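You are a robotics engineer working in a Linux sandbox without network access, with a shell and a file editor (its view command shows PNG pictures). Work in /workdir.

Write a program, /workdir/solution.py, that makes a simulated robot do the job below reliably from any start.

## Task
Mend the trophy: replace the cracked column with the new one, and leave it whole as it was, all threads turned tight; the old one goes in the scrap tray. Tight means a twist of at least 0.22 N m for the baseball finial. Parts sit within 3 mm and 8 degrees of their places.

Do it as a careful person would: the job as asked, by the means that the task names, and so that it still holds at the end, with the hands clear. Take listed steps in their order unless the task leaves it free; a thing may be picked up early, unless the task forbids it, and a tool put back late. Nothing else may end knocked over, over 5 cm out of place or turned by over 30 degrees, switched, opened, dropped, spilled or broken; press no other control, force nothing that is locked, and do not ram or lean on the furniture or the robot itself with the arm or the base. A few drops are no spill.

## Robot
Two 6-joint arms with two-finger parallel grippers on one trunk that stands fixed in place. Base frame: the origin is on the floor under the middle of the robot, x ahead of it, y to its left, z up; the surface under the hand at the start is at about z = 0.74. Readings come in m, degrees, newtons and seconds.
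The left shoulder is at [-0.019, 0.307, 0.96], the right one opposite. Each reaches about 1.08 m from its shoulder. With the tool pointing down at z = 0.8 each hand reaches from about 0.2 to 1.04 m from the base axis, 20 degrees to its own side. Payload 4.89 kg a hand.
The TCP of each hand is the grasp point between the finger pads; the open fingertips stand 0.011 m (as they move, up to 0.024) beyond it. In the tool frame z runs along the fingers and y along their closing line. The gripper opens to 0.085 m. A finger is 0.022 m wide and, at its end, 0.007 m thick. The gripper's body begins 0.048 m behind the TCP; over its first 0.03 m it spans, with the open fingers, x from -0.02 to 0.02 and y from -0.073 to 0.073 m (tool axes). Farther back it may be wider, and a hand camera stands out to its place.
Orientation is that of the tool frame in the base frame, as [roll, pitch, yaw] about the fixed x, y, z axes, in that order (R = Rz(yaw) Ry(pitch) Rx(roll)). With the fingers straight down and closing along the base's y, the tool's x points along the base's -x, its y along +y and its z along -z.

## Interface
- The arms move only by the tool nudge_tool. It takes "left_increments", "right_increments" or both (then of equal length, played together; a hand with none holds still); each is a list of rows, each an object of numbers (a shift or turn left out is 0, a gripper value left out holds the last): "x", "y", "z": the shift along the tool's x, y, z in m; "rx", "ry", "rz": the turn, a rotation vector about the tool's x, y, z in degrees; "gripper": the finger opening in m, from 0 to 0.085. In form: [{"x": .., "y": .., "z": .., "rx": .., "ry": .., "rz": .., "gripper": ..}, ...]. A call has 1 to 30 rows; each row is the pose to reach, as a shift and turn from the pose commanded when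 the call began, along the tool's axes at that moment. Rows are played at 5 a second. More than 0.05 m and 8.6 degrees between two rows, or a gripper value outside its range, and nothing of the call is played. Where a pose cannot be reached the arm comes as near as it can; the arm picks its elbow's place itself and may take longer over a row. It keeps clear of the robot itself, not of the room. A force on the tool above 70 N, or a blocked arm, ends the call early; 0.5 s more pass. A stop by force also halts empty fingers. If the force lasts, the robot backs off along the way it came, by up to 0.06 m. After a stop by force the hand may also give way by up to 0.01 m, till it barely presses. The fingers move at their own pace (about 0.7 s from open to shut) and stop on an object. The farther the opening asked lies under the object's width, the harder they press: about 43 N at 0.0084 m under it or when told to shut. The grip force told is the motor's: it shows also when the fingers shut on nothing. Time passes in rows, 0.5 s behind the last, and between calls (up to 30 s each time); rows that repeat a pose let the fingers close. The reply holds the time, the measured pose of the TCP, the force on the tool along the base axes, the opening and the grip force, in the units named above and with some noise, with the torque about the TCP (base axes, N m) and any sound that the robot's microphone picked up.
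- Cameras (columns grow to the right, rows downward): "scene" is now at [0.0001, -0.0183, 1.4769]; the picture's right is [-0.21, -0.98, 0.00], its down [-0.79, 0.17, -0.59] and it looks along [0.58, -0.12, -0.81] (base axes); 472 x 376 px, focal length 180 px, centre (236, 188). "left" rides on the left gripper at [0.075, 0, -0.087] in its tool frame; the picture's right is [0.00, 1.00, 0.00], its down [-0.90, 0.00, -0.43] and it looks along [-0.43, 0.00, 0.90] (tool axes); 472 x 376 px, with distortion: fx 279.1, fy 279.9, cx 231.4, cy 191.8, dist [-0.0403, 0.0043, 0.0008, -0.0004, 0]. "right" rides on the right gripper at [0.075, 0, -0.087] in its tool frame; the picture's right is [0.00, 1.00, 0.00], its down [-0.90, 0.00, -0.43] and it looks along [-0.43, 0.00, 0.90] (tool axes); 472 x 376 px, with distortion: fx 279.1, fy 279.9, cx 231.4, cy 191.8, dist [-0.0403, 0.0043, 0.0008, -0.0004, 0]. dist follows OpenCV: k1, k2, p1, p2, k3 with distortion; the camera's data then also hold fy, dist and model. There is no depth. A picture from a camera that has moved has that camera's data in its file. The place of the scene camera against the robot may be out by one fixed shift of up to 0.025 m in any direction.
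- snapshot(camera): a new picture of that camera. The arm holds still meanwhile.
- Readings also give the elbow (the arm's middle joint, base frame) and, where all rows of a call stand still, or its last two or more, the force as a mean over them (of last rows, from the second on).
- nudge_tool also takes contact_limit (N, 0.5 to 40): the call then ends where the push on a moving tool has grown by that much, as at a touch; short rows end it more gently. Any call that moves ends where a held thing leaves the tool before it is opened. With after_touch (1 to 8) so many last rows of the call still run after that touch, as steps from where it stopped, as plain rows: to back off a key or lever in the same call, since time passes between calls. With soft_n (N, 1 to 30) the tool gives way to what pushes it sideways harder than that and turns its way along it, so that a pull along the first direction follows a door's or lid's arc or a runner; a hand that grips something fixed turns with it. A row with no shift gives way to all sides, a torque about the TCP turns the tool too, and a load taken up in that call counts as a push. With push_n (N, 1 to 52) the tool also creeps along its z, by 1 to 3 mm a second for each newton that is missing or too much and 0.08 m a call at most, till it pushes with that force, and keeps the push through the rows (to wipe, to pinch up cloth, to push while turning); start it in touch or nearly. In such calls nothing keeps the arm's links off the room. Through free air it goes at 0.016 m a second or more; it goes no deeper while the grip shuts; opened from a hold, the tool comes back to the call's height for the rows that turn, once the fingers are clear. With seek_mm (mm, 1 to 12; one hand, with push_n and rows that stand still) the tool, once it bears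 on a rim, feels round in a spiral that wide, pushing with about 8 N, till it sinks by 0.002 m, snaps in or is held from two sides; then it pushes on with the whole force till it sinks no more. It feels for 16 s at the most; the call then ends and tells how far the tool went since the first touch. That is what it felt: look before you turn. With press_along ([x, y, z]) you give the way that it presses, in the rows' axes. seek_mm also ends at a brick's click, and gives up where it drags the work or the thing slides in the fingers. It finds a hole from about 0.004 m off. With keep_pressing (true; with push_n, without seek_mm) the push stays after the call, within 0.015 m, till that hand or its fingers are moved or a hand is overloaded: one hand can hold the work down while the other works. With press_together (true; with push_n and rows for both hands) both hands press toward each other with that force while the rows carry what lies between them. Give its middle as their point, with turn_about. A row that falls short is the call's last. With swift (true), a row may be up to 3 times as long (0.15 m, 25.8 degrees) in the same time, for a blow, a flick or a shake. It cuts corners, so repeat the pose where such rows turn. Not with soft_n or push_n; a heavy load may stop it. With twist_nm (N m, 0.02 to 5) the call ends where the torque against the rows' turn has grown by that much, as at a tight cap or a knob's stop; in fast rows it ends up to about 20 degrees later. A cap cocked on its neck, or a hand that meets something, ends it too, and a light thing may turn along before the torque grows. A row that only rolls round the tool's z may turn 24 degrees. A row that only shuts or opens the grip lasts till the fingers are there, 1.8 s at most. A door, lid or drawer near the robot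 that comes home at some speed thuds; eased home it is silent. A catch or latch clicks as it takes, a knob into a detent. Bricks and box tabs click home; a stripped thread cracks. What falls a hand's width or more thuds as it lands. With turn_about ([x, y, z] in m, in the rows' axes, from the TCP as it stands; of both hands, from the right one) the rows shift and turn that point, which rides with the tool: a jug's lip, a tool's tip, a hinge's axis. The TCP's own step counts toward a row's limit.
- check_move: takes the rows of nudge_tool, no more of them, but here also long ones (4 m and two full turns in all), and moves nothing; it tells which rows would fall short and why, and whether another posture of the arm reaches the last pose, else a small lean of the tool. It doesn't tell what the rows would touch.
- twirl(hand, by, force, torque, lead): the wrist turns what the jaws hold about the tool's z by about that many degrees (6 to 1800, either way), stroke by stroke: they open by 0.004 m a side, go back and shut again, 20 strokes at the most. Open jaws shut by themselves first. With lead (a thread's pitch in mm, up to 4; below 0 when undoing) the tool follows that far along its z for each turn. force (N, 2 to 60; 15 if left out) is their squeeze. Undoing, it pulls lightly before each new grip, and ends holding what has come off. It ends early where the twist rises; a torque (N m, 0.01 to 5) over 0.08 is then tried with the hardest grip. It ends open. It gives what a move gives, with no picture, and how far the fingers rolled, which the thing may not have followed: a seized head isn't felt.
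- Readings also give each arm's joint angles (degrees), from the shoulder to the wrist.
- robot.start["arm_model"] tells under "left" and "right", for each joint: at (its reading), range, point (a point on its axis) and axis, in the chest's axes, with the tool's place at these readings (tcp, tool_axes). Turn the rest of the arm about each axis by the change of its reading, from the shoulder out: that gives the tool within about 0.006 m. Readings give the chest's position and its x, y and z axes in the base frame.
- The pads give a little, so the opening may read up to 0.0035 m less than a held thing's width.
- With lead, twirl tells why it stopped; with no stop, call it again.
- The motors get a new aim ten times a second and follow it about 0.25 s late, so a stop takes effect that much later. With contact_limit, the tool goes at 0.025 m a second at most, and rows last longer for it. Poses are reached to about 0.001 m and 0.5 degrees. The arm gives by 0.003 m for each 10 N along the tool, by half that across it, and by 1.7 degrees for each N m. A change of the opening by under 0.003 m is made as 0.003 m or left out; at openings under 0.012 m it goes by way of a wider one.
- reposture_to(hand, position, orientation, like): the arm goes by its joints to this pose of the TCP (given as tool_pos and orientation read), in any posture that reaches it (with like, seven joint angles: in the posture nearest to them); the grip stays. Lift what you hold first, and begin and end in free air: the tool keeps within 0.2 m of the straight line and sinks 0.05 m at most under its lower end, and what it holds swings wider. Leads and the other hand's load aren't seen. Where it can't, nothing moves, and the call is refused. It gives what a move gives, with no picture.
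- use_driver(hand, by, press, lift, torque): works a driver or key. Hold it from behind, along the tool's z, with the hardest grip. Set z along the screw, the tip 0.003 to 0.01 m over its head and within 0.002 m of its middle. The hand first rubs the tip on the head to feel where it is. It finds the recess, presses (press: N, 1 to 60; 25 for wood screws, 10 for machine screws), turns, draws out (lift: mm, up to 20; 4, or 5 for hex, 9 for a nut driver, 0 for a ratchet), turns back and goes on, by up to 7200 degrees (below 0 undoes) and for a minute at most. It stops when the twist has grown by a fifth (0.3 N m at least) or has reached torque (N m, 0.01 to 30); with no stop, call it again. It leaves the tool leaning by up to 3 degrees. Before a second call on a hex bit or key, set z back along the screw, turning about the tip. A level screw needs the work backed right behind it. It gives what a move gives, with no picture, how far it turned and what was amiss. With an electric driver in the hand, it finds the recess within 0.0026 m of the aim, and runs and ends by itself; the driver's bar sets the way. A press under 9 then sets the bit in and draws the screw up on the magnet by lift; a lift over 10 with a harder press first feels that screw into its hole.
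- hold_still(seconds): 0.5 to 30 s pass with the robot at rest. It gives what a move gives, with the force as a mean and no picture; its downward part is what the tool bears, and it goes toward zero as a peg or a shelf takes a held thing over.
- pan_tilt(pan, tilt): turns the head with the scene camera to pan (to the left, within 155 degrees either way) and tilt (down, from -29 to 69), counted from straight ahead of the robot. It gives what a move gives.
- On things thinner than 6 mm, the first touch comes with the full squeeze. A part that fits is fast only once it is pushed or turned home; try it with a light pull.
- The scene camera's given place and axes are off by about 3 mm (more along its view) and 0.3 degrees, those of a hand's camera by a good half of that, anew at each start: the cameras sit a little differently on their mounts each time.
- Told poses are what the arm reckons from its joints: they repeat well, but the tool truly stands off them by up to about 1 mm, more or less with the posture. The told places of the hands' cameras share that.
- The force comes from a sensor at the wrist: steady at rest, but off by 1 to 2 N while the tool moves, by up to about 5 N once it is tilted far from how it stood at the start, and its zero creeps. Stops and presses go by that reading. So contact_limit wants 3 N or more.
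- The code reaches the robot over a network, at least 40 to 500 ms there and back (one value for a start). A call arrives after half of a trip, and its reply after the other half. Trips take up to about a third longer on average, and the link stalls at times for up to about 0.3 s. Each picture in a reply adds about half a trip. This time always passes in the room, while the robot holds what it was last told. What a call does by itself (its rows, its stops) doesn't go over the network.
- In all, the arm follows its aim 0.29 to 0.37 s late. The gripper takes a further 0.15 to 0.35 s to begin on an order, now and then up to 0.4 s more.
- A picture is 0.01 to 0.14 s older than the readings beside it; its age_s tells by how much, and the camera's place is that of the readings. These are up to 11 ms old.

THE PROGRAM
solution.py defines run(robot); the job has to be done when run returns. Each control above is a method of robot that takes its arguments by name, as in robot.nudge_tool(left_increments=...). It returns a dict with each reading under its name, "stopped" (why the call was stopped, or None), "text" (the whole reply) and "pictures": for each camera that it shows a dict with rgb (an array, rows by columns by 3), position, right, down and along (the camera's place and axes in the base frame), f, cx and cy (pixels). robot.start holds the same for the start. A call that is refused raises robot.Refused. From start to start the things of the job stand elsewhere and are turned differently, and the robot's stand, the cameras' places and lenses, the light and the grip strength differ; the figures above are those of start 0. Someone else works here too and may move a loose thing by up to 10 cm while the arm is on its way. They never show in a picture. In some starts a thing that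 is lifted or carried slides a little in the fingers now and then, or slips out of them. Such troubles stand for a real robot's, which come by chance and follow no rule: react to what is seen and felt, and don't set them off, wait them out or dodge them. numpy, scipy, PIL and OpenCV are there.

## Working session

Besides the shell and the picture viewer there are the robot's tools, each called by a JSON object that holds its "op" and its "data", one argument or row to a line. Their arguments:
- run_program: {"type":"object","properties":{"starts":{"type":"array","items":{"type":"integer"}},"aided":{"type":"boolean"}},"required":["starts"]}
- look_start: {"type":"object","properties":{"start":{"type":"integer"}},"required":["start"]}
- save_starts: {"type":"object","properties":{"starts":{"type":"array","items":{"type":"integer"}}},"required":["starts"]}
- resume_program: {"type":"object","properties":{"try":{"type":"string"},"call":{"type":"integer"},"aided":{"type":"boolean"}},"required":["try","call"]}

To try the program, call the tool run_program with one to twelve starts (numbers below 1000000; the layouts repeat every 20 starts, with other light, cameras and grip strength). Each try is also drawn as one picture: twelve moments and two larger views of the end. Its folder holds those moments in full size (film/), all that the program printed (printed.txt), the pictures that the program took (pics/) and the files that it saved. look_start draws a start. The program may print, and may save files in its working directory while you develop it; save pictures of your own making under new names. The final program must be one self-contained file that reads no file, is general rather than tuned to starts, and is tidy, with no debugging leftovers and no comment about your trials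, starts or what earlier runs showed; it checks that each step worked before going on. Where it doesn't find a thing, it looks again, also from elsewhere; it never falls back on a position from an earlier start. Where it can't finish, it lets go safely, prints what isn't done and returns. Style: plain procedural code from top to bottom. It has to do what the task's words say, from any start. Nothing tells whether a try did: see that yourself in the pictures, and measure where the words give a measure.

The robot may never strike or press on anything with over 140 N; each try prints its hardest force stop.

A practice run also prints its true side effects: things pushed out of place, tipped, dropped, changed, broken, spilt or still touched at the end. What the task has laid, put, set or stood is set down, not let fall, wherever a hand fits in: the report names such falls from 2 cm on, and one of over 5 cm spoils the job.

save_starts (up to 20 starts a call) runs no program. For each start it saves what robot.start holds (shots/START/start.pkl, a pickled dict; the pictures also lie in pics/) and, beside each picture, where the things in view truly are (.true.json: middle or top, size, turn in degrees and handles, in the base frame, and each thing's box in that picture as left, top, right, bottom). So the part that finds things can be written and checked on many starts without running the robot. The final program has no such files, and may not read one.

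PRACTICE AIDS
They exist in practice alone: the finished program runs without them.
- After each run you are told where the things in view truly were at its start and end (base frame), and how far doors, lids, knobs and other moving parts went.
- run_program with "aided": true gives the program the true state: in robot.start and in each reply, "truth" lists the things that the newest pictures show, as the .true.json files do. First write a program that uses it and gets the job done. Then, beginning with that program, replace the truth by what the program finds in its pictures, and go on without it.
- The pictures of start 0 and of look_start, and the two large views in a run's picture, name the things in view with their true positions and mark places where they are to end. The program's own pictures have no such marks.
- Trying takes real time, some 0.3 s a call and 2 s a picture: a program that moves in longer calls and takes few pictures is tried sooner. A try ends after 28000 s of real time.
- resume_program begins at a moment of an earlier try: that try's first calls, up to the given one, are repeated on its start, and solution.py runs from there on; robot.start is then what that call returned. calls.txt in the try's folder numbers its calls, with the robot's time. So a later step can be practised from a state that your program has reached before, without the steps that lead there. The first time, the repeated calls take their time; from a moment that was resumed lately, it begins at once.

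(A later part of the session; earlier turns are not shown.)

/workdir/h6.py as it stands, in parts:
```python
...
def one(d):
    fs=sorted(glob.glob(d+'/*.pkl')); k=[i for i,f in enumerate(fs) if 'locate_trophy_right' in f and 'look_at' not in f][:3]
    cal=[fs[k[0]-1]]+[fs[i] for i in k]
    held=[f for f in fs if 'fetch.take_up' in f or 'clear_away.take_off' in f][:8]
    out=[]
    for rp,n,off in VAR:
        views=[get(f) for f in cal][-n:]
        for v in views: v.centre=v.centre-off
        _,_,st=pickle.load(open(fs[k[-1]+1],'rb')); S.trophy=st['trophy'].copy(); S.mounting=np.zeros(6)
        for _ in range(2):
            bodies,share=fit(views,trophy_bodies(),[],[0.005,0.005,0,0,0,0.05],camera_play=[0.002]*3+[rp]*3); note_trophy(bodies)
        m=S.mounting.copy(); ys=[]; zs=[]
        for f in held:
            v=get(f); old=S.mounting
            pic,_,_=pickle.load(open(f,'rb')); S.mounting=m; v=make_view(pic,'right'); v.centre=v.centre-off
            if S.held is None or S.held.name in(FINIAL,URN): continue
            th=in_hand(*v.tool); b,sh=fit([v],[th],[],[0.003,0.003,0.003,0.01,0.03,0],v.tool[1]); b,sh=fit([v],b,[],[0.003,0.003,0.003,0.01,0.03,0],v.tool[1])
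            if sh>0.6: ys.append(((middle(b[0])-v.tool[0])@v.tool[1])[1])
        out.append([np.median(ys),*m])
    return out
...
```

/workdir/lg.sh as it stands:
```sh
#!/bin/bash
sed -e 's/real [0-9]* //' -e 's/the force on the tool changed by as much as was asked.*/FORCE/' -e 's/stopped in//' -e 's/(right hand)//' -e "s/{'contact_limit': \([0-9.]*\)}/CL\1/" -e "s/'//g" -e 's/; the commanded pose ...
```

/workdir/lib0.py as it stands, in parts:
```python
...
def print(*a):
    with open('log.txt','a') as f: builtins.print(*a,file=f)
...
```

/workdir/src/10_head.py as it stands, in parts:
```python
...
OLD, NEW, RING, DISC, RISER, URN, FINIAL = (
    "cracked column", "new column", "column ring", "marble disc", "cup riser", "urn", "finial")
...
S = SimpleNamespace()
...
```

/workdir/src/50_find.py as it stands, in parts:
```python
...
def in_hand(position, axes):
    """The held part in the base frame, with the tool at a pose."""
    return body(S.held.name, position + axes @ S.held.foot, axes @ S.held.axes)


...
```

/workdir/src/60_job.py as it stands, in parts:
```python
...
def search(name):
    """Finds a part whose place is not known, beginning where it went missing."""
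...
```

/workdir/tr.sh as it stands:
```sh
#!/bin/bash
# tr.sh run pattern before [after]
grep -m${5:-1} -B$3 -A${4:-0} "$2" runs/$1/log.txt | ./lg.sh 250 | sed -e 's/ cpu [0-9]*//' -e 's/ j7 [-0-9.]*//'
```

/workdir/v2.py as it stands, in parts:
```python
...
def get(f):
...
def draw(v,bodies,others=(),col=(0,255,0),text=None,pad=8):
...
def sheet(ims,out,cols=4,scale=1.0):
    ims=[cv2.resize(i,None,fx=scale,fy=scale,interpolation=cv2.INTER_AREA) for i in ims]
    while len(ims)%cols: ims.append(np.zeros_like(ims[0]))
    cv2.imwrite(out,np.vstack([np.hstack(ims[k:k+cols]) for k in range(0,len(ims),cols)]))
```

```bash
cd /workdir; sed -n 29,140p runs/017_start40/log.txt | sed -E 's/^(      = base [^;]*); .*finial/\1 finial/' | ./lg.sh 215 | cut -c3- | sed -e 's/clear_away\.//' -e 's/unscrew\.//' | head -90
```

```text
EP clear_away finial
ute 36 0
play 39.7 lower_over_finial.travel 30 {x: -0.2641, y: 0.0887, z: -0.0807, rx: -37.3808, ry: -0.0285, rz: -175.5385, gripper: 0.06}  | [0.4781, -0.2428, 1.0306] [-100.6, 4.1, -0.1] F [0.0, 0.0, -0.6] T [-0.01, 0.0,
play 41.5 lower_over_finial.travel 6 {x: 0.0663, y: 0.013, z: -0.0047, rx: 1.6393, ry: 3.8631, rz: 46.3994, gripper: 0.06}  | [0.5025, -0.1793, 1.0303] [-147.1, -0.0, -0.2] F [0.3, 0.5, -0.8] T [-0.08, 0.04, 0.01]
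OK 008_lower_over_finial.check_trophy_right_none cpu 6
e_trophy [-0.2762, 0.0077] -66.7 0.7843000292778015 1.3673
play 45.1 feel.shift_by 13 {x: -0.0004, y: 0.0002, z: 0.0483} CL6 | [0.5026, -0.18, 0.982] [-147.0, -0.0, -0.3] F [-0.5, 0.6, 0.0] T [-0.08, -0.08, 0.0] w 0.0605 j7 159.9 err [0.4, -0.3, 0.1] 
    = tray [0.46, 0.19, 0.755] y-90.0 t0
play 47.0 grip_finial.close_to 2 {gripper: 0.0234}  | [0.5024, -0.1797, 0.9821] [-147.0, -0.0, -0.2] F [-0.83, 1.39, 0.02] T [0.18, 0.09, 0.02] w 0.034 j7 160.0 err [0.0, 0.1, 0.2] 
play 48.1 loosen 2 {z: 0.004}  | [0.5024, -0.1797, 0.982] [-147.0, -0.1, -0.2] F [-3.0, 0.1, 9.2] T [-0.28, -0.08, 0.02] w 0.034 j7 159.9 err [0.0, 0.1, 4.1] 
play 49.0 twists.roll_by 1 {rz: -8.0}  | [0.5024, -0.1797, 0.982] [-139.1, -0.2, -0.2] F [-2.2, 0.2, 9.7] T [-0.04, 0.09, -0.13] w 0.034 j7 152.0 err [0.0, 0.1, 4.1] 
    = finial [0.503, -0.18, 0.971] y-59.0 t0
play 49.9 twists.roll_by 1 {rz: -8.0}  | [0.5025, -0.1797, 0.982] [-131.3, -0.2, -0.2] F [-2.1, 0.1, 9.5] T [-0.01, 0.08, -0.08] w 0.034 j7 144.2 err [0.1, 0.1, 4.1] 
    = finial [0.503, -0.18, 0.971] y-51.0 t0
play 50.8 twists.roll_by 1 {rz: -8.0}  | [0.5025, -0.1797, 0.9821] [-123.4, -0.3, -0.2] F [-2.8, 0.7, 9.9] T [-0.12, -0.01, -0.05] w 0.034 j7 136.3 err [0.1, 0.1, 4.2] 
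    = finial [0.503, -0.18, 0.971] y-43.0 t0
play 51.6 twists.roll_by 1 {rz: -8.0}  | [0.5025, -0.1797, 0.9821] [-115.3, -0.3, -0.1] F [-2.0, -0.2, 9.7] T [-0.01, 0.11, -0.03] w 0.034 j7 128.2 err [0.1, 0.1, 4.2] 
    = finial [0.503, -0.18, 0.971] y-35.0 t0
play 52.5 twists.roll_by 1 {rz: -8.0}  | [0.5025, -0.1797, 0.9821] [-106.9, -0.3, -0.1] F [-2.1, 0.1, 9.6] T [-0.04, 0.1, -0.04] w 0.034 j7 119.8 err [0.1, 0.1, 4.2] 
    = finial [0.503, -0.18, 0.971] y-27.0 t0
osen False [0.13, 0.08, 0.05, 0.03, 0.04]
play 53.4 loosen.let_go_finial 1 {z: -0.0029}  | [0.5025, -0.1797, 0.9821] [-106.9, -0.3, -0.1] F [-0.4, 0.5, 2.7] T [0.0, 0.06, -0.02] w 0.034 j7 119.8 err [0.1, 0.1, 1.3] 
play 54.7 let_go_finial.open_to 1 {gripper: 0.048}  | [0.5026, -0.1795, 0.9811] [-106.9, -0.0, -0.1] F [-0.03, 0.01, 0.85] T [-0.02, 0.06, 0.0] w 0.0488 j7 119.9 err [0.2, 0.3, 0.3] 
play 56.0 unscrew 3 {}  | [0.5026, -0.1795, 0.9811] [-106.9, -0.0, -0.1] F [0.18, -0.13, -0.07] T [-0.01, 0.04, 0.0] w 0.0488 j7 119.9 err [0.0, 0.0, 0.0] 
play 57.1 grip_finial.roll_by 2 {rz: 45.1}  | [0.5026, -0.1795, 0.981] [-152.3, -0.0, -0.2] F [0.2, 0.3, -0.3] T [-0.04, 0.02, 0.0] w 0.0488 j7 165.3 err [0.0, 0.0, -0.1] 
play 58.0 trim.shift_by 1 {x: -0.0004, y: -0.0001, z: -0.0009}  | [0.5024, -0.1804, 0.9822] [-152.1, -0.0, -0.1] F [0.2, 0.8, -0.6] T [-0.12, 0.02, 0.0] w 0.0488 j7 165.0 err [0.2, -0.8, 0.2] 
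play 59.5 grip_finial.close_to 2 {gripper: 0.0234}  | [0.5017, -0.1802, 0.9824] [-152.1, -0.0, -0.1] F [-1.08, 0.83, -0.48] T [-0.06, 0.02, 0.0] w 0.034 j7 165.0 err [-0.5, -0.6, 0.4] 
play 63.2 roll_by 15 {z: -0.0011, rz: -330.0}  | [0.5007, -0.1793, 0.9839] [178.1, 0.3, 0.1] F [-4.0, 2.7, 2.1] T [-0.08, -0.03, -0.03] w 0.034 j7 -165.0 err [-1.5, 0.3, 0.8] 
    = base [0.501, -0.18, 0.85] y-64.0 t1 finial [0.502, -0.18, 0.973] y-57.0 t1; cracked column [0.5, -0.18, 0.813] y-64.0 t1
play 64.5 unscrew 3 {z: -0.0015}  | [0.5006, -0.1797, 0.9839] [178.2, 0.3, 0.0] F [-3.34, 2.31, 0.16] T [-0.04, -0.06, 0.0] w 0.034 j7 -165.1 err [-1.6, -0.1, -0.7] 
play 65.7 unscrew 3 {z: -0.0015}  | [0.5011, -0.1795, 0.984] [177.9, 0.3, 0.0] F [-2.09, 1.7, -5.53] T [-0.05, 0.08, 0.02] w 0.034 j7 -164.8 err [-1.1, 0.1, -2.1] 
    = base [0.501, -0.18, 0.85] y-65.0 t1; urn [0.502, -0.18, 0.924] y-64.0 t1; cracked column [0.501, -0.18, 0.813] y-65.0 t1
play 66.6 unscrew 1 {z: 0.003}  | [0.5018, -0.1792, 0.9841] [177.8, 0.3, 0.1] F [-3.8, 2.4, 0.3] T [-0.1, 0.14, -0.02] w 0.034 j7 -164.7 err [-0.4, 0.4, 1.0] 
    = base [0.501, -0.179, 0.85] y-65.0 t1 finial [0.503, -0.179, 0.973] y-57.0 t1
play 68.5 open_to 1 {gripper: 0.048}  | [0.5015, -0.179, 0.984] [177.8, 0.2, 0.1] F [-1.0, 1.09, -1.32] T [-0.09, 0.02, -0.01] w 0.0488 j7 -164.6 err [-0.7, 0.6, 0.9] 
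    = base [0.5, -0.18, 0.849] y-65.0 t0 finial [0.5, -0.18, 0.972] y-57.0 t0; cracked column [0.5, -0.18, 0.812] y-65.0 t0
play 72.2 grip_finial.roll_by 15 {rz: 329.6}  | [0.5023, -0.1799, 0.9831] [-151.7, -0.1, -0.2] F [-0.3, 0.5, -0.2] T [-0.06, -0.04, 0.0] w 0.0488 j7 164.6 err [0.1, -0.3, -0.0] 
play 73.9 grip_finial.close_to 2 {gripper: 0.0234}  | [0.5023, -0.1791, 0.9832] [-151.7, -0.2, -0.2] F [-0.25, 2.57, -0.41] T [-0.06, -0.05, -0.01] w 0.0344 j7 164.7 err [0.0, 0.6, 0.1] 
    = base [0.5, -0.18, 0.85] y-65.0 t0 finial [0.5, -0.18, 0.973] y-57.0 t0
play 77.6 roll_by 15 {z: -0.0011, rz: -330.0}  | [0.5036, -0.181, 0.9847] [178.1, -0.0, 0.0] F [3.5, -1.1, 0.4] T [0.04, 0.01, -0.02] w 0.0344 j7 -165.3 err [1.3, -1.3, 0.4] 
    = base [0.503, -0.181, 0.85] y-60.0 t0 finial [0.501, -0.181, 0.974] y-87.0 t0; cracked column [0.503, -0.181, 0.812] y-59.0 t0
play 78.9 unscrew 3 {z: -0.0015}  | [0.5026, -0.1807, 0.9846] [178.2, -0.1, 0.0] F [2.78, -0.65, -3.34] T [0.05, -0.11, -0.02] w 0.0344 j7 -165.2 err [0.3, -1.0, -1.2] 
    = base [0.502, -0.181, 0.85] y-59.0 t1 finial [0.501, -0.181, 0.974] y-87.0 t1; cracked column [0.503, -0.181, 0.813] y-59.0 t1
play 79.8 unscrew 1 {z: 0.0015}  | [0.5028, -0.181, 0.9845] [178.2, -0.1, -0.1] F [3.5, -1.0, 0.6] T [0.07, 0.0, -0.02] w 0.0344 j7 -165.3 err [0.5, -1.3, 0.2] 
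    = urn [0.502, -0.181, 0.924] y-59.0 t1
play 81.5 open_to 1 {gripper: 0.048}  | [0.5025, -0.1812, 0.9843] [178.1, 0.1, -0.2] F [1.0, 0.08, -0.94] T [-0.03, 0.06, 0.01] w 0.0481 j7 -165.3 err [0.2, -1.5, 0.0] 
    = base [0.503, -0.181, 0.849] y-60.0 t0 finial [0.503, -0.181, 0.973] y-87.0 t0; cracked column [0.503, -0.181, 0.812] y-59.0 t0
play 85.2 grip_finial.roll_by 15 {rz: 330.3}  | [0.5018, -0.1802, 0.9837] [-152.0, 0.1, -0.0] F [-0.5, 0.1, -0.7] T [-0.01, -0.08, 0.0] w 0.0481 j7 165.0 err [-0.5, -0.5, -0.6] 
play 86.1 trim.shift_by 1 {x: 0.0003, y: -0.0002, z: -0.0002}  | [0.5018, -0.1802, 0.9837] [-151.8, 0.1, 0.0] F [-0.5, 0.1, -0.6] T [0.0, -0.08, 0.02] w 0.0481 j7 164.9 err [-0.4, -0.6, -0.6] 
play 87.6 grip_finial.close_to 2 {gripper: 0.0234}  | [0.5022, -0.1808, 0.9839] [-151.9, 0.1, -0.1] F [-0.07, -1.74, -0.76] T [-0.03, -0.04, 0.0] w 0.0344 j7 164.8 err [-0.0, -1.2, -0.4] 
    = base [0.503, -0.18, 0.849] y-60.0 t0 finial [0.503, -0.18, 0.974] y-87.0 t0; cracked column [0.503, -0.18, 0.812] y-59.0 t0
play 91.4 roll_by 15 {z: -0.0011, rz: -330.0}  | [0.5004, -0.1798, 0.9855] [178.1, 0.3, 0.0] F [-3.9, 0.9, 0.9] T [0.07, -0.03, -0.03] w 0.0344 j7 -165.0 err [-1.8, -0.2, 0.1] 
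    = base [0.501, -0.18, 0.85] y-54.0 t1 finial [0.502, -0.18, 0.975] y-117.0 t1; cracked column [0.5, -0.18, 0.813] y-54.0 t1
play 92.7 unscrew 3 {z: -0.0015}  | [0.5006, -0.1796, 0.9855] [178.3, 0.4, 0.1] F [-2.71, 1.2, -2.18] T [-0.07, -0.04, 0.0] w 0.0344 j7 -165.2 err [-1.6, -0.0, -1.4] 
    = column ring [0.501, -0.18, 0.854] y-53.0 t1; urn [0.502, -0.18, 0.924] y-53.0 t1; cracked column [0.5, -0.181, 0.813] y-54.0 t1
play 93.6 unscrew 1 {z: 0.0015}  | [0.5003, -0.1795, 0.9854] [178.3, 0.3, 0.1] F [-2.8, 0.7, -0.3] T [-0.06, 0.01, -0.01] w 0.0344 j7 -165.1 err [-1.9, 0.1, -0.0] 
    = base [0.5, -0.18, 0.85] y-54.0 t1 finial [0.502, -0.179, 0.975] y-117.0 t1; cracked column [0.5, -0.181, 0.812] y-54.0 t1
play 94.8 open_to 1 {gripper: 0.048}  | [0.5024, -0.1798, 0.9854] [177.8, 0.3, 0.1] F [-1.22, 0.42, -0.65] T [-0.03, -0.02, 0.0] w 0.0475 j7 -164.7 err [0.2, -0.2, -0.0] 
    = base [0.499, -0.181, 0.849] y-54.0 t0 finial [0.499, -0.181, 0.975] y-117.0 t0; cracked column [0.5, -0.181, 0.812] y-54.0 t0
play 98.6 grip_finial.roll_by 15 {rz: 329.7}  | [0.5023, -0.1797, 0.9855] [-151.8, 0.1, -0.1] F [-0.1, -0.1, -0.3] T [0.02, -0.02, 0.01] w 0.0475 j7 164.8 err [0.1, -0.1, 0.1] 
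play 100.3 grip_finial.close_to 2 {gripper: 0.0234}  | [0.5022, -0.1794, 0.9856] [-151.7, 0.1, -0.2] F [-0.24, 0.55, -0.19] T [0.08, 0.05, -0.01] w 0.034 j7 164.8 err [-0.1, 0.2, 0.2] 
    = base [0.5, -0.181, 0.849] y-54.0 t0 finial [0.5, -0.181, 0.975] y-117.0 t0
play 104.0 roll_by 15 {z: -0.0011, rz: -330.0}  | [0.5037, -0.1802, 0.9872] [178.2, 0.1, 0.0] F [3.4, -1.4, 1.5] T [0.03, 0.08, -0.02] w 0.034 j7 -165.2 err [1.4, -0.6, 0.6] 
    = base [0.502, -0.18, 0.85] y-51.0 t0 finial [0.501, -0.18, 0.976] y-147.0 t0; cracked column [0.502, -0.18, 0.812] y-51.0 t0
play 105.3 unscrew 3 {z: -0.0015}  | [0.5026, -0.1805, 0.9875] [178.2, -0.1, 0.0] F [2.77, -0.97, -2.67] T [0.1, -0.14, -0.01] w 0.034 j7 -165.3 err [0.3, -0.9, -0.6] 
    = base [0.501, -0.18, 0.85] y-51.0 t1 finial [0.5, -0.181, 0.976] y-147.0 t1; cracked column [0.502, -0.18, 0.813] y-51.0 t1
play 106.2 unscrew 1 {z: 0.0015}  | [0.5034, -0.1803, 0.9872] [178.2, 0.1, -0.1] F [3.6, -1.0, 0.7] T [0.05, -0.02, -0.01] w 0.034 j7 -165.3 err [1.1, -0.7, 0.6] 
    = base [0.501, -0.18, 0.85] y-51.0 t0; column ring [0.501, -0.18, 0.854] y-51.0 t0; disc [0.501, -0.181, 0.867] y-51.0 t0; riser [0.501, -0.181, 0.887] y-51.0 t0; urn [0.501, -0.181, 0.924] y-51.0 t0; cracked 
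play 107.9 open_to 1 {gripper: 0.048}  | [0.5033, -0.1805, 0.9869] [178.2, 0.2, -0.1] F [0.86, 0.09, -0.55] T [0.01, -0.01, 0.01] w 0.0484 j7 -165.4 err [1.0, -0.9, 0.3] 
    = base [0.502, -0.18, 0.849] y-51.0 t0 finial [0.502, -0.18, 0.976] y-147.0 t0; cracked column [0.502, -0.18, 0.812] y-51.0 t0
play 111.6 grip_finial.roll_by 15 {rz: 330.4}  | [0.5023, -0.1797, 0.9867] [-152.2, -0.0, -0.1] F [-0.7, -0.3, -0.7] T [0.05, -0.11, 0.0] w 0.0484 j7 165.3 err [0.0, -0.1, 0.1] 
play 113.1 grip_finial.close_to 2 {gripper: 0.0234}  | [0.5025, -0.1801, 0.9869] [-152.2, -0.0, -0.1] F [0.16, -1.46, -0.67] T [0.0, -0.08, -0.03] w 0.0344 j7 165.2 err [0.2, -0.4, 0.3] 
play 116.8 roll_by 15 {z: -0.0011, rz: -330.0}  | [0.5025, -0.1801, 0.9879] [178.0, -0.1, -0.1] F [2.7, -0.1, -0.3] T [-0.05, -0.05, -0.04] w 0.0344 j7 -165.0 err [0.2, -0.4, 0.1] 
    = finial [0.502, -0.18, 0.977] y-177.0 t0
play 118.1 unscrew 3 {z: -0.0015}  | [0.5023, -0.1802, 0.9879] [178.0, -0.1, -0.1] F [2.03, 0.12, -3.14] T [-0.04, -0.1, -0.02] w 0.0344 j7 -165.1 err [0.0, -0.5, -1.4] 
play 119.0 unscrew 1 {z: 0.0015}  | [0.5026, -0.18, 0.9879] [178.0, -0.0, -0.1] F [1.5, 0.8, -0.6] T [-0.03, -0.02, 0.01] w 0.0344 j7 -165.1 err [0.3, -0.3, 0.1] 
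play 120.5 open_to 1 {gripper: 0.048}  | [0.5025, -0.1802, 0.9876] [178.0, -0.0, -0.1] F [0.26, 0.57, 0.07] T [-0.1, 0.0, 0.0] w 0.0475 j7 -165.1 err [0.2, -0.5, -0.2] 
play 124.2 grip_finial.roll_by 15 {rz: 330.1}  | [0.5021, -0.1801, 0.9877] [-152.2, -0.1, -0.1] F [-0.3, 0.1, -0.7] T [-0.01, -0.04, 0.0] w 0.0475 j7 165.2 err [-0.2, -0.4, -0.1] 
play 125.6 grip_finial.close_to 2 {gripper: 0.0234}  | [0.5022, -0.1803, 0.9878] [-152.2, -0.2, -0.1] F [-0.05, -0.55, -0.53] T [-0.07, -0.07, -0.01] w 0.034 j7 165.1 err [-0.0, -0.5, 0.1] 
play 129.3 roll_by 15 {z: -0.0011, rz: -330.0}  | [0.5024, -0.18, 0.9887] [177.9, 0.1, -0.1] F [-0.8, -0.4, -0.6] T [0.0, -0.09, -0.05] w 0.034 j7 -164.9 err [0.2, -0.2, -0.2] 
    = finial [0.502, -0.18, 0.978] y153.0 t0
play 130.6 unscrew 3 {z: -0.0015}  | [0.5024, -0.18, 0.9887] [177.8, 0.1, -0.1] F [-0.64, 0.14, -3.66] T [-0.02, -0.14, 0.0] w 0.034 j7 -164.8 err [0.2, -0.2, -1.7] 
play 131.5 unscrew 1 {z: 0.0015}  | [0.5024, -0.18, 0.9887] [177.8, 0.1, -0.1] F [-1.2, -0.2, -1.2] T [0.01, -0.1, 0.0] w 0.034 j7 -164.8 err [0.2, -0.2, -0.2] 
play 132.8 open_to 1 {gripper: 0.048}  | [0.5024, -0.18, 0.9887] [177.8, 0.1, -0.1] F [-0.9, 0.11, -0.91] T [0.0, -0.12, -0.01] w 0.0484 j7 -164.8 err [0.2, -0.2, -0.2] 
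play 136.5 grip_finial.roll_by 15 {rz: 329.8}  | [0.5024, -0.18, 0.9883] [-151.9, 0.1, -0.1] F [-0.3, -0.3, -0.4] T [0.05, -0.04, 0.0] w 0.0484 j7 164.9 err [0.2, -0.2, -0.6] 
play 138.2 grip_finial.close_to 2 {gripper: 0.0234}  | [0.5024, -0.18, 0.9884] [-151.9, 0.1, -0.1] F [-0.07, -0.16, -0.17] T [-0.02, 0.02, -0.01] w 0.034 j7 164.9 err [0.1, -0.1, -0.3] 
play 141.8 roll_by 15 {z: -0.0011, rz: -330.0}  | [0.5022, -0.1801, 0.9896] [178.1, -0.0, 0.1] F [-0.4, 0.5, -1.3] T [-0.09, -0.05, 0.01] w 0.034 j7 -165.0 err [-0.1, -0.2, -0.2] 
    = finial [0.502, -0.18, 0.979] y123.0 t0
play 143.1 unscrew 3 {z: -0.0015}  | [0.5025, -0.1801, 0.9913] [177.9, -0.0, 0.1] F [0.04, 0.4, -1.34] T [-0.06, 0.0, 0.01] w 0.034 j7 -164.9 err [0.2, -0.2, -0.0] 
    = finial [0.503, -0.18, 0.981] y123.0 t0
```

```bash
cd /workdir; cat > yw.py <<'E'
import re,sys,glob
for d in sorted(sum([glob.glob(f'runs/{r}_start*') for r in sys.argv[1:]],[])):
    try: L=open(d+'/log.txt').read().split('\n')
    except: continue
    step='';y=None;out=[];y0=None;rock=0
    def flush():
        if y0 is not None and (abs(y-y0)>0 or rock): out.append(f'{step}:{y-y0:+.0f}'+(f'(rock {rock})' if rock else ''))
    for l in L:
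        if l.startswith('STEP'): flush(); step=l[5:].replace('clear_away','off').replace(' ','_'); y0=y; rock=0
        m=re.search(r'\bbase \[.*?\] y(\S+) t(\d+)',l)
        if m: y=float(m.group(1)); rock+=int(m.group(2))>0
    flush(); print(d[5:],' '.join(out))
E
python3 yw.py 014 017
```

```text
014_start20 off_finial:+8(rock 2) mount_finial:-3
014_start21 off_finial:+5
014_start29 off_finial:+4 mount_finial:-2 tighten_finial:-1
014_start31 off_finial:+4 mount_finial:-2 tighten_finial:-2
014_start32 off_finial:+3 mount_finial:-1 mount_finial:+1 mount_finial:-2
014_start33 off_finial:+1
014_start34 off_finial:+2 mount_finial:-2(rock 1) tighten_finial:-1
014_start35 
014_start36 off_finial:+1
014_start37 mount_finial:-1 tighten_finial:+1
014_start38 off_finial:+1 mount_finial:-1
014_start39 off_finial:+1 mount_finial:-1
017_start20 
017_start27 off_finial:+2
017_start32 off_finial:+1 tighten_finial:-1
017_start33 tighten_finial:-1
017_start38 off_finial:+1
017_start40 off_finial:+16(rock 7)
017_start41 off_finial:+1
017_start42 
017_start43 
017_start44 off_finial:+3 mount_finial:-1 off_finial:+1 mount_finial:-1 tighten_finial:-1
017_start45 
017_start47 off_finial:+7
```

```bash
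cd /workdir; grep -n "^STEP\|^TROUBLE\|^on_rod\|^handles\|^finial turned\|^torques .[0-9]" runs/017_start44/log.txt | cut -c1-130 | awk 'NR>22' | sed -E 's/([0-9]\.[0-9]{3})[0-9]+/\1/g' | tr '\n' '|' | sed 's/|[0-9]*:STEP/\n&/g' | cut -c1-420
```

```text
403:STEP mount column ring|445:on_rod column ring [0.410, 0.143, 0.0] 0.850 1.750
|446:STEP mount marble disc|493:on_rod marble disc [0.443, 0.477, -0.0] 0.678 0.814
|494:STEP mount cup riser|539:on_rod cup riser [-0.259, -0.251, 0.0] 0.866 1.653
|540:STEP mount urn|546:handles 0.0 12.6|552:handles 0.0 10.5|559:handles 0.0 10.6|566:handles 0.0 9.7|573:handles 0.0 3.8|588:on_rod urn [0.163, -0.124, 0.0] 0.944 1.801|589:handles -5.0 11.8|590:TROUBLE the urn's handles do not lie along the base
|591:STEP regroup urn|596:on_rod urn [-0.404, -0.013, 0.0] 0.895 1.513
|597:STEP clear_away urn|602:handles -4.0 7.8|622:handles 1.0 6.5|628:handles -2.0 9.5|639:handles 0.0 11.0
|640:STEP mount urn|646:handles 0.0 9.8|652:handles 0.0 9.1|658:handles 0.0 8.9|667:handles 1.0 8.3|673:handles 0.0 7.0|689:on_rod urn [-0.504, -0.068, -0.0] 0.955 1.782|690:handles 0.0 6.7
|691:STEP mount finial|734:finial turned 0.005
|738:STEP tighten finial|809:torques [0.39, 0.57, 0.66, 0.65, 0.49]|816:on_rod finial [-0.5, 1.4, 3.0] 0.856 1.292|817:handles 0.0 7.3|818:TROUBLE the finial got tight before it was home
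|819:STEP regroup finial|824:on_rod finial [1.591, -2.259, -2.138] 0.850 1.505
|825:STEP clear_away finial
|927:STEP mount finial|971:finial turned 0.005
|977:STEP tighten finial|1046:torques [0.31, 0.47, 0.48, 0.54, 0.72]|1055:on_rod finial [-0.648, 1.311, 2.812] 0.877 1.320|1056:handles 0.0 7.1|1057:TROUBLE the finial got tight before it was home
|1058:STEP regroup finial|1063:on_rod finial [1.580, -2.255, -1.805] 0.831 1.473
|1064:STEP clear_away finial
|1203:STEP mount finial|1244:TROUBLE the finial does not stay put in the fingers
|1245:STEP regroup finial
|1266:STEP mount finial|1277:TROUBLE the finial is not where it was
|1278:STEP regroup finial|1283:on_rod finial [-2.0, -0.0, 8.5] 0.191 0.206
|1285:STEP search finial
|1296:STEP mount finial|1366:finial turned 0.004
|1370:STEP tighten finial|1441:torques [0.42, 0.58, 0.74, 0.56, 0.42]|1448:on_rod finial [-0.596, 0.098, 1.362] 0.869 1.339|1449:handles 35.0 7.5|1450:TROUBLE the urn's handles do not lie along the base
|1451:STEP regroup finial|1456:on_rod finial [1.507, -2.252, -1.952] 0.864 1.497
|1457:STEP clear_away finial|1548:TROUBLE the finial slipped out of the fingers
|1549:STEP regroup finial|1556:on_rod finial [-2.155, -1.959, -0.537] 0.366 0.511
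|1558:STEP search finial
|1569:STEP clear_away urn|1574:handles 36.0 7.8|1590:handles -2.0 4.9|1597:handles 0.0 10.9|1607:handles -3.0 12.8
|1608:STEP mount urn|1614:handles 1.0 12.3|1619:handles -1.0 10.8|1626:handles 1.0 10.7|1634:handles 0.0 9.7|1640:handles 0.0 4.1|1655:on_rod urn [0.069, 0.088, 0.0] 0.959 1.795|1656:handles -1.0 10.9
|1657:STEP mount finial|1732:finial turned 0.005
|1736:STEP tighten finial|1807:torques [0.37, 0.47, 0.57, 0.67, 0.56]|1815:on_rod finial [-0.262, 0.110, 0.363] 0.912 1.330|1816:handles 0.0 6.9|
```

```bash
cd /workdir; for s in runs/014_start* runs/017_start*; do echo -n "${s:5} "; grep -A400 "STEP tighten" $s/log.txt | grep "^on_rod finial" | head -1 | sed -E 's/([0-9]\.[0-9]{1})[0-9]+/\1/g' | cut -c14-40 | tr '\n' ' '; grep -A400 "STEP tighten" $s/log.txt | awk '/^torques .[0-9]/{exit} /screw_home.roll_by/{n++; l=$0} END{match(l,/j7 [-0-9.]*/); print n, substr(l,RSTART,RLENGTH), (n-1+(substr(l,RSTART+3,RLENGTH-3)+165)/330)*330/360*1.25}'; done; ./tr.sh 017_start32 "TROUBLE something" 14 22 | cut -c1-230
```

```text
014_start20  [-0.0, -0.1, 0.6] 0.8 1.3 6 j7 35.5 6.42535
014_start21  [0.0, -0.1, 0.4] 0.8 1.4 6 j7 30.9 6.40938
014_start29  [-0.2, 0.1, 0.1] 0.8 1.4 6 j7 95.5 6.63368
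014_start31  [0.0, 0.0, -0.0] 0.7 1.3 6 j7 50.2 6.47639
014_start32  [0.1, -0.1, -0.1] 0.8 1.3 7 j7 -30.6 7.34167
014_start33   -0.572917
014_start34  [0.4, -0.1, 0.1] 0.9 1.3 6 j7 47.9 6.4684
014_start35  [-1.1, 0.2, 1.8] 0.8 1.2 6 j7 30.1 6.4066
014_start36  [0.7, -0.1, 0.8] 0.8 1.4 7 j7 -127.4 7.00556
014_start37  [-0.0, -0.1, 0.5] 0.9 1.4 6 j7 43.6 6.45347
014_start38  [-0.0, -0.1, -0.1] 0.7 1.3 6 j7 45.3 6.45938
014_start39  [-0.6, 0.0, 1.0] 0.8 1.3 6 j7 36.4 6.42847
017_start20  [0.1, 0.0, 0.0] 0.9 1.3 6 j7 30.7 6.40868
017_start27  [-0.3, -0.2, 0.6] 0.8 1.3 7 j7 11.3 7.48715
017_start32  [0.0, -0.2, 0.4] 0.8 1.2 7 j7 6.2 7.46944
017_start33  [-0.0, 0.0, -0.3] 0.8 1.3 7 j7 -18.6 7.38333
017_start38  [-0.0, 0.0, -0.2] 0.7 1.2 7 j7 17.9 7.51007
017_start40  [-0.3, -0.1, 0.8] 0.8 1.3 7 j7 20.7 7.51979
017_start41  [1.7, -0.4, -3.0] 0.7 1.4 7 j7 15.2 7.50069
017_start42  [-0.0, -0.1, 0.5] 0.8 1.2 6 j7 20.5 6.37326
017_start43  [0.0, -0.1, 0.1] 0.8 1.2 6 j7 30.2 6.40694
017_start44  [-0.5, 1.4, 3.0] 0.8 1.2 6 j7 29.8 6.40556
017_start45  [0.5, -1.5, -1.7] 0.7 1.2 6 j7 28.5 6.40104
017_start47  [-0.1, 0.0, 0.4] 0.8 1.3 7 j7 -163.4 6.88056
  play 158.8 set_down.travel 30 {x: 0.079, y: 0.1624, z: 0.205, rx: 0.078, ry: -0.4868, rz: 164.2024}  | [0.5159, -0.3251, 0.8148] [18.0, 0.1, 0.3] F [-0.9, 0.5, -0.6] T [-0.08, -0.13, 0.02] w 0.0345 err [1.0, 0.5, -0.0] 
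      = finial [0.519, -0.324, 0.79] y-60.0 t23
  play 159.8 set_down.travel 1 {x: -0.0117, y: -0.0061, rx: -0.0021, ry: -0.0245, rz: 7.8192}  | [0.5287, -0.3273, 0.8145] [10.0, 0.1, 0.3] F [-0.4, 0.8, -0.9] T [-0.12, -0.06, 0.01] w 0.0345 err [0.8, 0.5, -0.3] 
      = finial [0.531, -0.326, 0.79] y-68.0 t23
LOOK 010_clear_away.set_down_right_finial
see_held finial [-1.8, -0.2, 3.5] [0.1, -4.9, -0.0] 0.39660000801086426
see_held finial [6.6, 0.0, 1.7] [0.1, -37.6, -0.1] 0.5182999968528748
  play 164.0 clear_away.set_down 1 {x: 0.0003, y: -0.0002, z: 0.0199, rx: 0.04, ry: 0.04, rz: 0.0002}  | [0.528, -0.3272, 0.7945] [10.0, 0.1, 0.3] F [0.5, 0.4, 0.7] T [-0.06, 0.06, 0.02] w 0.0345 err [0.1, 0.6, -0.3] 
      = finial [0.531, -0.326, 0.77] y-68.0 t23
  play 165.1 feel.shift_by 7 {z: 0.026} CL4 | [0.5278, -0.3269, 0.7917] [10.0, 0.1, 0.2] F [0.2, 0.7, 1.9] T [-0.08, 0.0, 0.02] w 0.0345 err [-0.1, 0.9, 0.0] STOP  row 3 : FORCE
      = finial [0.531, -0.326, 0.767] y-68.0 t23
  play 166.2 feel.shift_by 6 {z: 0.0232} CL4 | [0.5277, -0.3269, 0.7917] [10.0, 0.1, 0.3] F [0.6, 0.4, 1.3] T [-0.06, 0.02, 0.02] w 0.0345 err [-0.2, 0.9, 0.0] STOP  row 2 : FORCE
TROUBLE something is in the way of the finial
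STEP regroup finial
  play 168.1 feel.shift_by 6 {y: 0.0001, z: -0.0231} CL8 | [0.5278, -0.3271, 0.8148] [10.0, 0.1, 0.3] F [-0.2, 0.4, -0.4] T [-0.06, -0.01, -0.01] w 0.0345 err [0.1, -0.2, 0.0] 
      = finial [0.531, -0.326, 0.791] y-68.0 t23
route 6 0
  play 170.3 set_down.travel 6 {x: -0.0487, y: -0.0703, z: -0.0003, rx: 0.1085, ry: 0.0561, rz: 10.0003}  | [0.5883, -0.3879, 0.8146] [0.2, 0.3, 0.1] F [0.5, 0.2, 0.0] T [-0.03, 0.07, 0.01] w 0.0345 err [0.4, -0.2, -0.2] 
      = finial [0.591, -0.388, 0.79] y-78.0 t23
LOOK 011_back_off.set_down_right_finial
see_held finial [7.7, 0.2, -4.5] [-0.0, -14.5, -0.1] 0.49320000410079956
see_held finial [-15.6, 0.0, -7.8] [0.1, -9.6, -0.0] 0.5370000004768372
  play 174.4 back_off.set_down 1 {x: 0.0002, z: 0.0199, rx: -0.0398, ry: 0.1198, rz: 0.0803}  | [0.5883, -0.3876, 0.7944] [0.3, -0.2, 0.1] F [-0.5, 1.0, 0.5] T [-0.14, -0.07, 0.02] w 0.0345 err [0.4, 0.1, -0.4] 
      = finial [0.591, -0.387, 0.77] y-78.0 t22
  play 175.6 feel.shift_by 7 {z: 0.026} CL4 | [0.5885, -0.3875, 0.7916] [0.3, -0.2, 0.1] F [0.0, 0.7, 2.0] T [-0.06, 0.0, 0.02] w 0.0345 err [0.6, 0.2, 0.0] STOP  row 3 : FORCE
      = finial [0.591, -0.387, 0.767] y-78.0 t22
  play 176.7 feel.shift_by 6 {z: 0.0232} CL4 | [0.5884, -0.3875, 0.7916] [0.3, -0.2, 0.1] F [0.3, 0.1, 1.7] T [-0.01, 0.01, 0.03] w 0.0345 err [0.5, 0.2, 0.0] STOP  row 2 : FORCE
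TROUBLE something is in the way of the finial
STEP regroup finial
  play 178.6 feel.shift_by 6 {z: -0.0232} CL8 | [0.5883, -0.3875, 0.8149] [0.3, -0.2, 0.1] F [-0.1, 1.0, -0.3] T [-0.14, -0.01, 0.0] w 0.0345 err [-0.1, 0.0, 0.1] 
      = finial [0.591, -0.387, 0.791] y-78.0 t22
route 6 0
  play 180.8 set_down.travel 6 {x: 0.0807, y: -0.0397, z: 0.0002, rx: -0.1177, ry: -0.2264, rz: 10.2994}  | [0.5077, -0.4281, 0.815] [-10.1, -0.2, 0.4] F [0.3, 0.8, -0.8] T [-0.11, 0.05, 0.02] w 0.0345 err [-0.2, -0.5, 0.2] 
```

```bash
cd /workdir; ./tr.sh 017_start32 "LOOK 010_clear" 16 0 | cut -c1-200 | head -15; grep -v "^  play\|^route\|^      |" runs/017_start32/log.txt | grep -A32 "LOOK 011_back_off" | tail -22 | cut -c1-170; cat > h13.py <<'E'
from v2 import *
ims=[]
for f in sorted(glob.glob('runs/017_start32/0*_finial.pkl'))[:4]:
    v=get(f); t=v.T.get(FINIAL); print(f,t and (t['centre'],t['tilt']), S.held.foot, view if 0 else '')
    ims.append(draw(v,[in_hand(*v.tool)],pad=40))
sheet(ims,'my/a.png',4,0.75)
E
python3 h13.py
```

```text
      = finial [0.431, -0.165, 0.979] y104.0 t0
  play 146.4 clear_away.unscrew 3 {z: -0.0015}  | [0.4304, -0.1654, 0.9914] [-177.8, -0.0, 0.2] F [-0.28, 1.27, -0.29] T [-0.19, -0.01, 0.0] w 0.0339 err [-0.1, 0.2, -0.1] 
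      = finial [0.431, -0.165, 0.981] y104.0 t0
  play 147.8 clear_away.unscrew 3 {z: -0.0015}  | [0.4305, -0.1654, 0.9928] [-177.8, -0.0, 0.2] F [-0.24, 1.07, -0.45] T [-0.17, 0.01, 0.0] w 0.0339 err [0.0, 0.2, -0.2] 
      = finial [0.431, -0.165, 0.982] y104.0 t0
  play 149.1 clear_away.unscrew 3 {z: -0.0015}  | [0.4306, -0.1654, 0.9943] [-177.8, -0.0, 0.2] F [-0.31, 0.62, -0.37] T [-0.08, -0.04, 0.0] w 0.0339 err [0.1, 0.1, -0.2] 
      = finial [0.431, -0.165, 0.984] y104.0 t0
  play 151.2 feel.shift_by 7 {z: -0.025} CL6 | [0.4307, -0.1656, 1.0193] [-177.8, -0.0, 0.2] F [0.4, 0.7, -0.7] T [-0.11, 0.06, -0.01] w 0.0339 err [0.2, -0.1, -0.2] 
      = finial [0.431, -0.165, 1.009] y104.0 t0
LOOK 009_clear_away.unscrew_right_finial
see_trophy [0.3727, 0.1558] -85.3 0.7049999833106995 1.4429
route 31 0.0014
  play 158.8 set_down.travel 30 {x: 0.079, y: 0.1624, z: 0.205, rx: 0.078, ry: -0.4868, rz: 164.2024}  | [0.5159, -0.3251, 0.8148] [18.0, 0.1, 0.3] F [-0.9, 0.5, -0.6] T [-0.08, -0.13, 0.02] w 0.0345 
      = finial [0.519, -0.324, 0.79] y-60.0 t23
  play 159.8 set_down.travel 1 {x: -0.0117, y: -0.0061, rx: -0.0021, ry: -0.0245, rz: 7.8192}  | [0.5287, -0.3273, 0.8145] [10.0, 0.1, 0.3] F [-0.4, 0.8, -0.9] T [-0.12, -0.06, 0.01] w 0.0345 err [0.8
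      = finial [0.508, -0.427, 0.786] y-88.0 t6
      = finial [0.508, -0.427, 0.765] y-88.0 t4
      = finial [0.51, -0.426, 0.764] y-88.0 t0
LOOK 013_back_off.set_down_right_none real 972 cpu 16
see_part finial [1.5585, 1.2397, 0.0] 0.9362000226974487 1.9056
LOOK 014_regroup.look_at_right_none real 982 cpu 17
see_trophy [-0.1558, 0.0633] -85.5 0.7940000295639038 1.3727
STEP clear_away urn
LOOK 015_take_off.check_trophy_right_none real 988 cpu 17
see_trophy [0.1901, -0.2241] -85.7 0.7634000182151794 1.4067
handles 0.0 7.2
LOOK 016_take_off.check_trophy_right_none real 998 cpu 17
see_trophy [0.2005, 0.3178] -85.8 0.729200005531311 1.4227
LOOK 017_take_off.check_trophy_right_none real 1004 cpu 17
see_trophy [-0.1443, -0.0495] -85.8 0.8043000102043152 1.3672
      = urn [0.43, -0.165, 0.923] y-85.0 t0
      = urn [0.43, -0.166, 0.999] y-85.0 t0
LOOK 018_clear_away.take_off_right_urn real 1044 cpu 17
see_trophy [-0.1442, 0.0259] -85.7 0.7303000092506409 1.2729
see_held urn [0.3857, 0.3013, -0.5228] [0.3605, 0.1928, 0.0] 0.9047999978065491
handles -1.0 3.6
      = urn [0.589, -0.247, 0.804] y-109.0 t0
runs/017_start32/009_clear_away.unscrew_right_finial.pkl ([0.431, -0.165, 1.009], 0) [-4.43525310e-04 -1.59614917e-05  3.48001563e-02] 
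runs/017_start32/010_clear_away.set_down_right_finial.pkl ([0.531, -0.326, 0.79], 23) [-4.43525310e-04 -1.59614917e-05  3.48001563e-02] 
runs/017_start32/011_back_off.set_down_right_finial.pkl ([0.591, -0.388, 0.79], 23) [-4.43525310e-04 -1.59614917e-05  3.48001563e-02] 
runs/017_start32/012_back_off.set_down_right_finial.pkl ([0.511, -0.428, 0.791], 22) [-4.43525310e-04 -1.59614917e-05  3.48001563e-02] 
```

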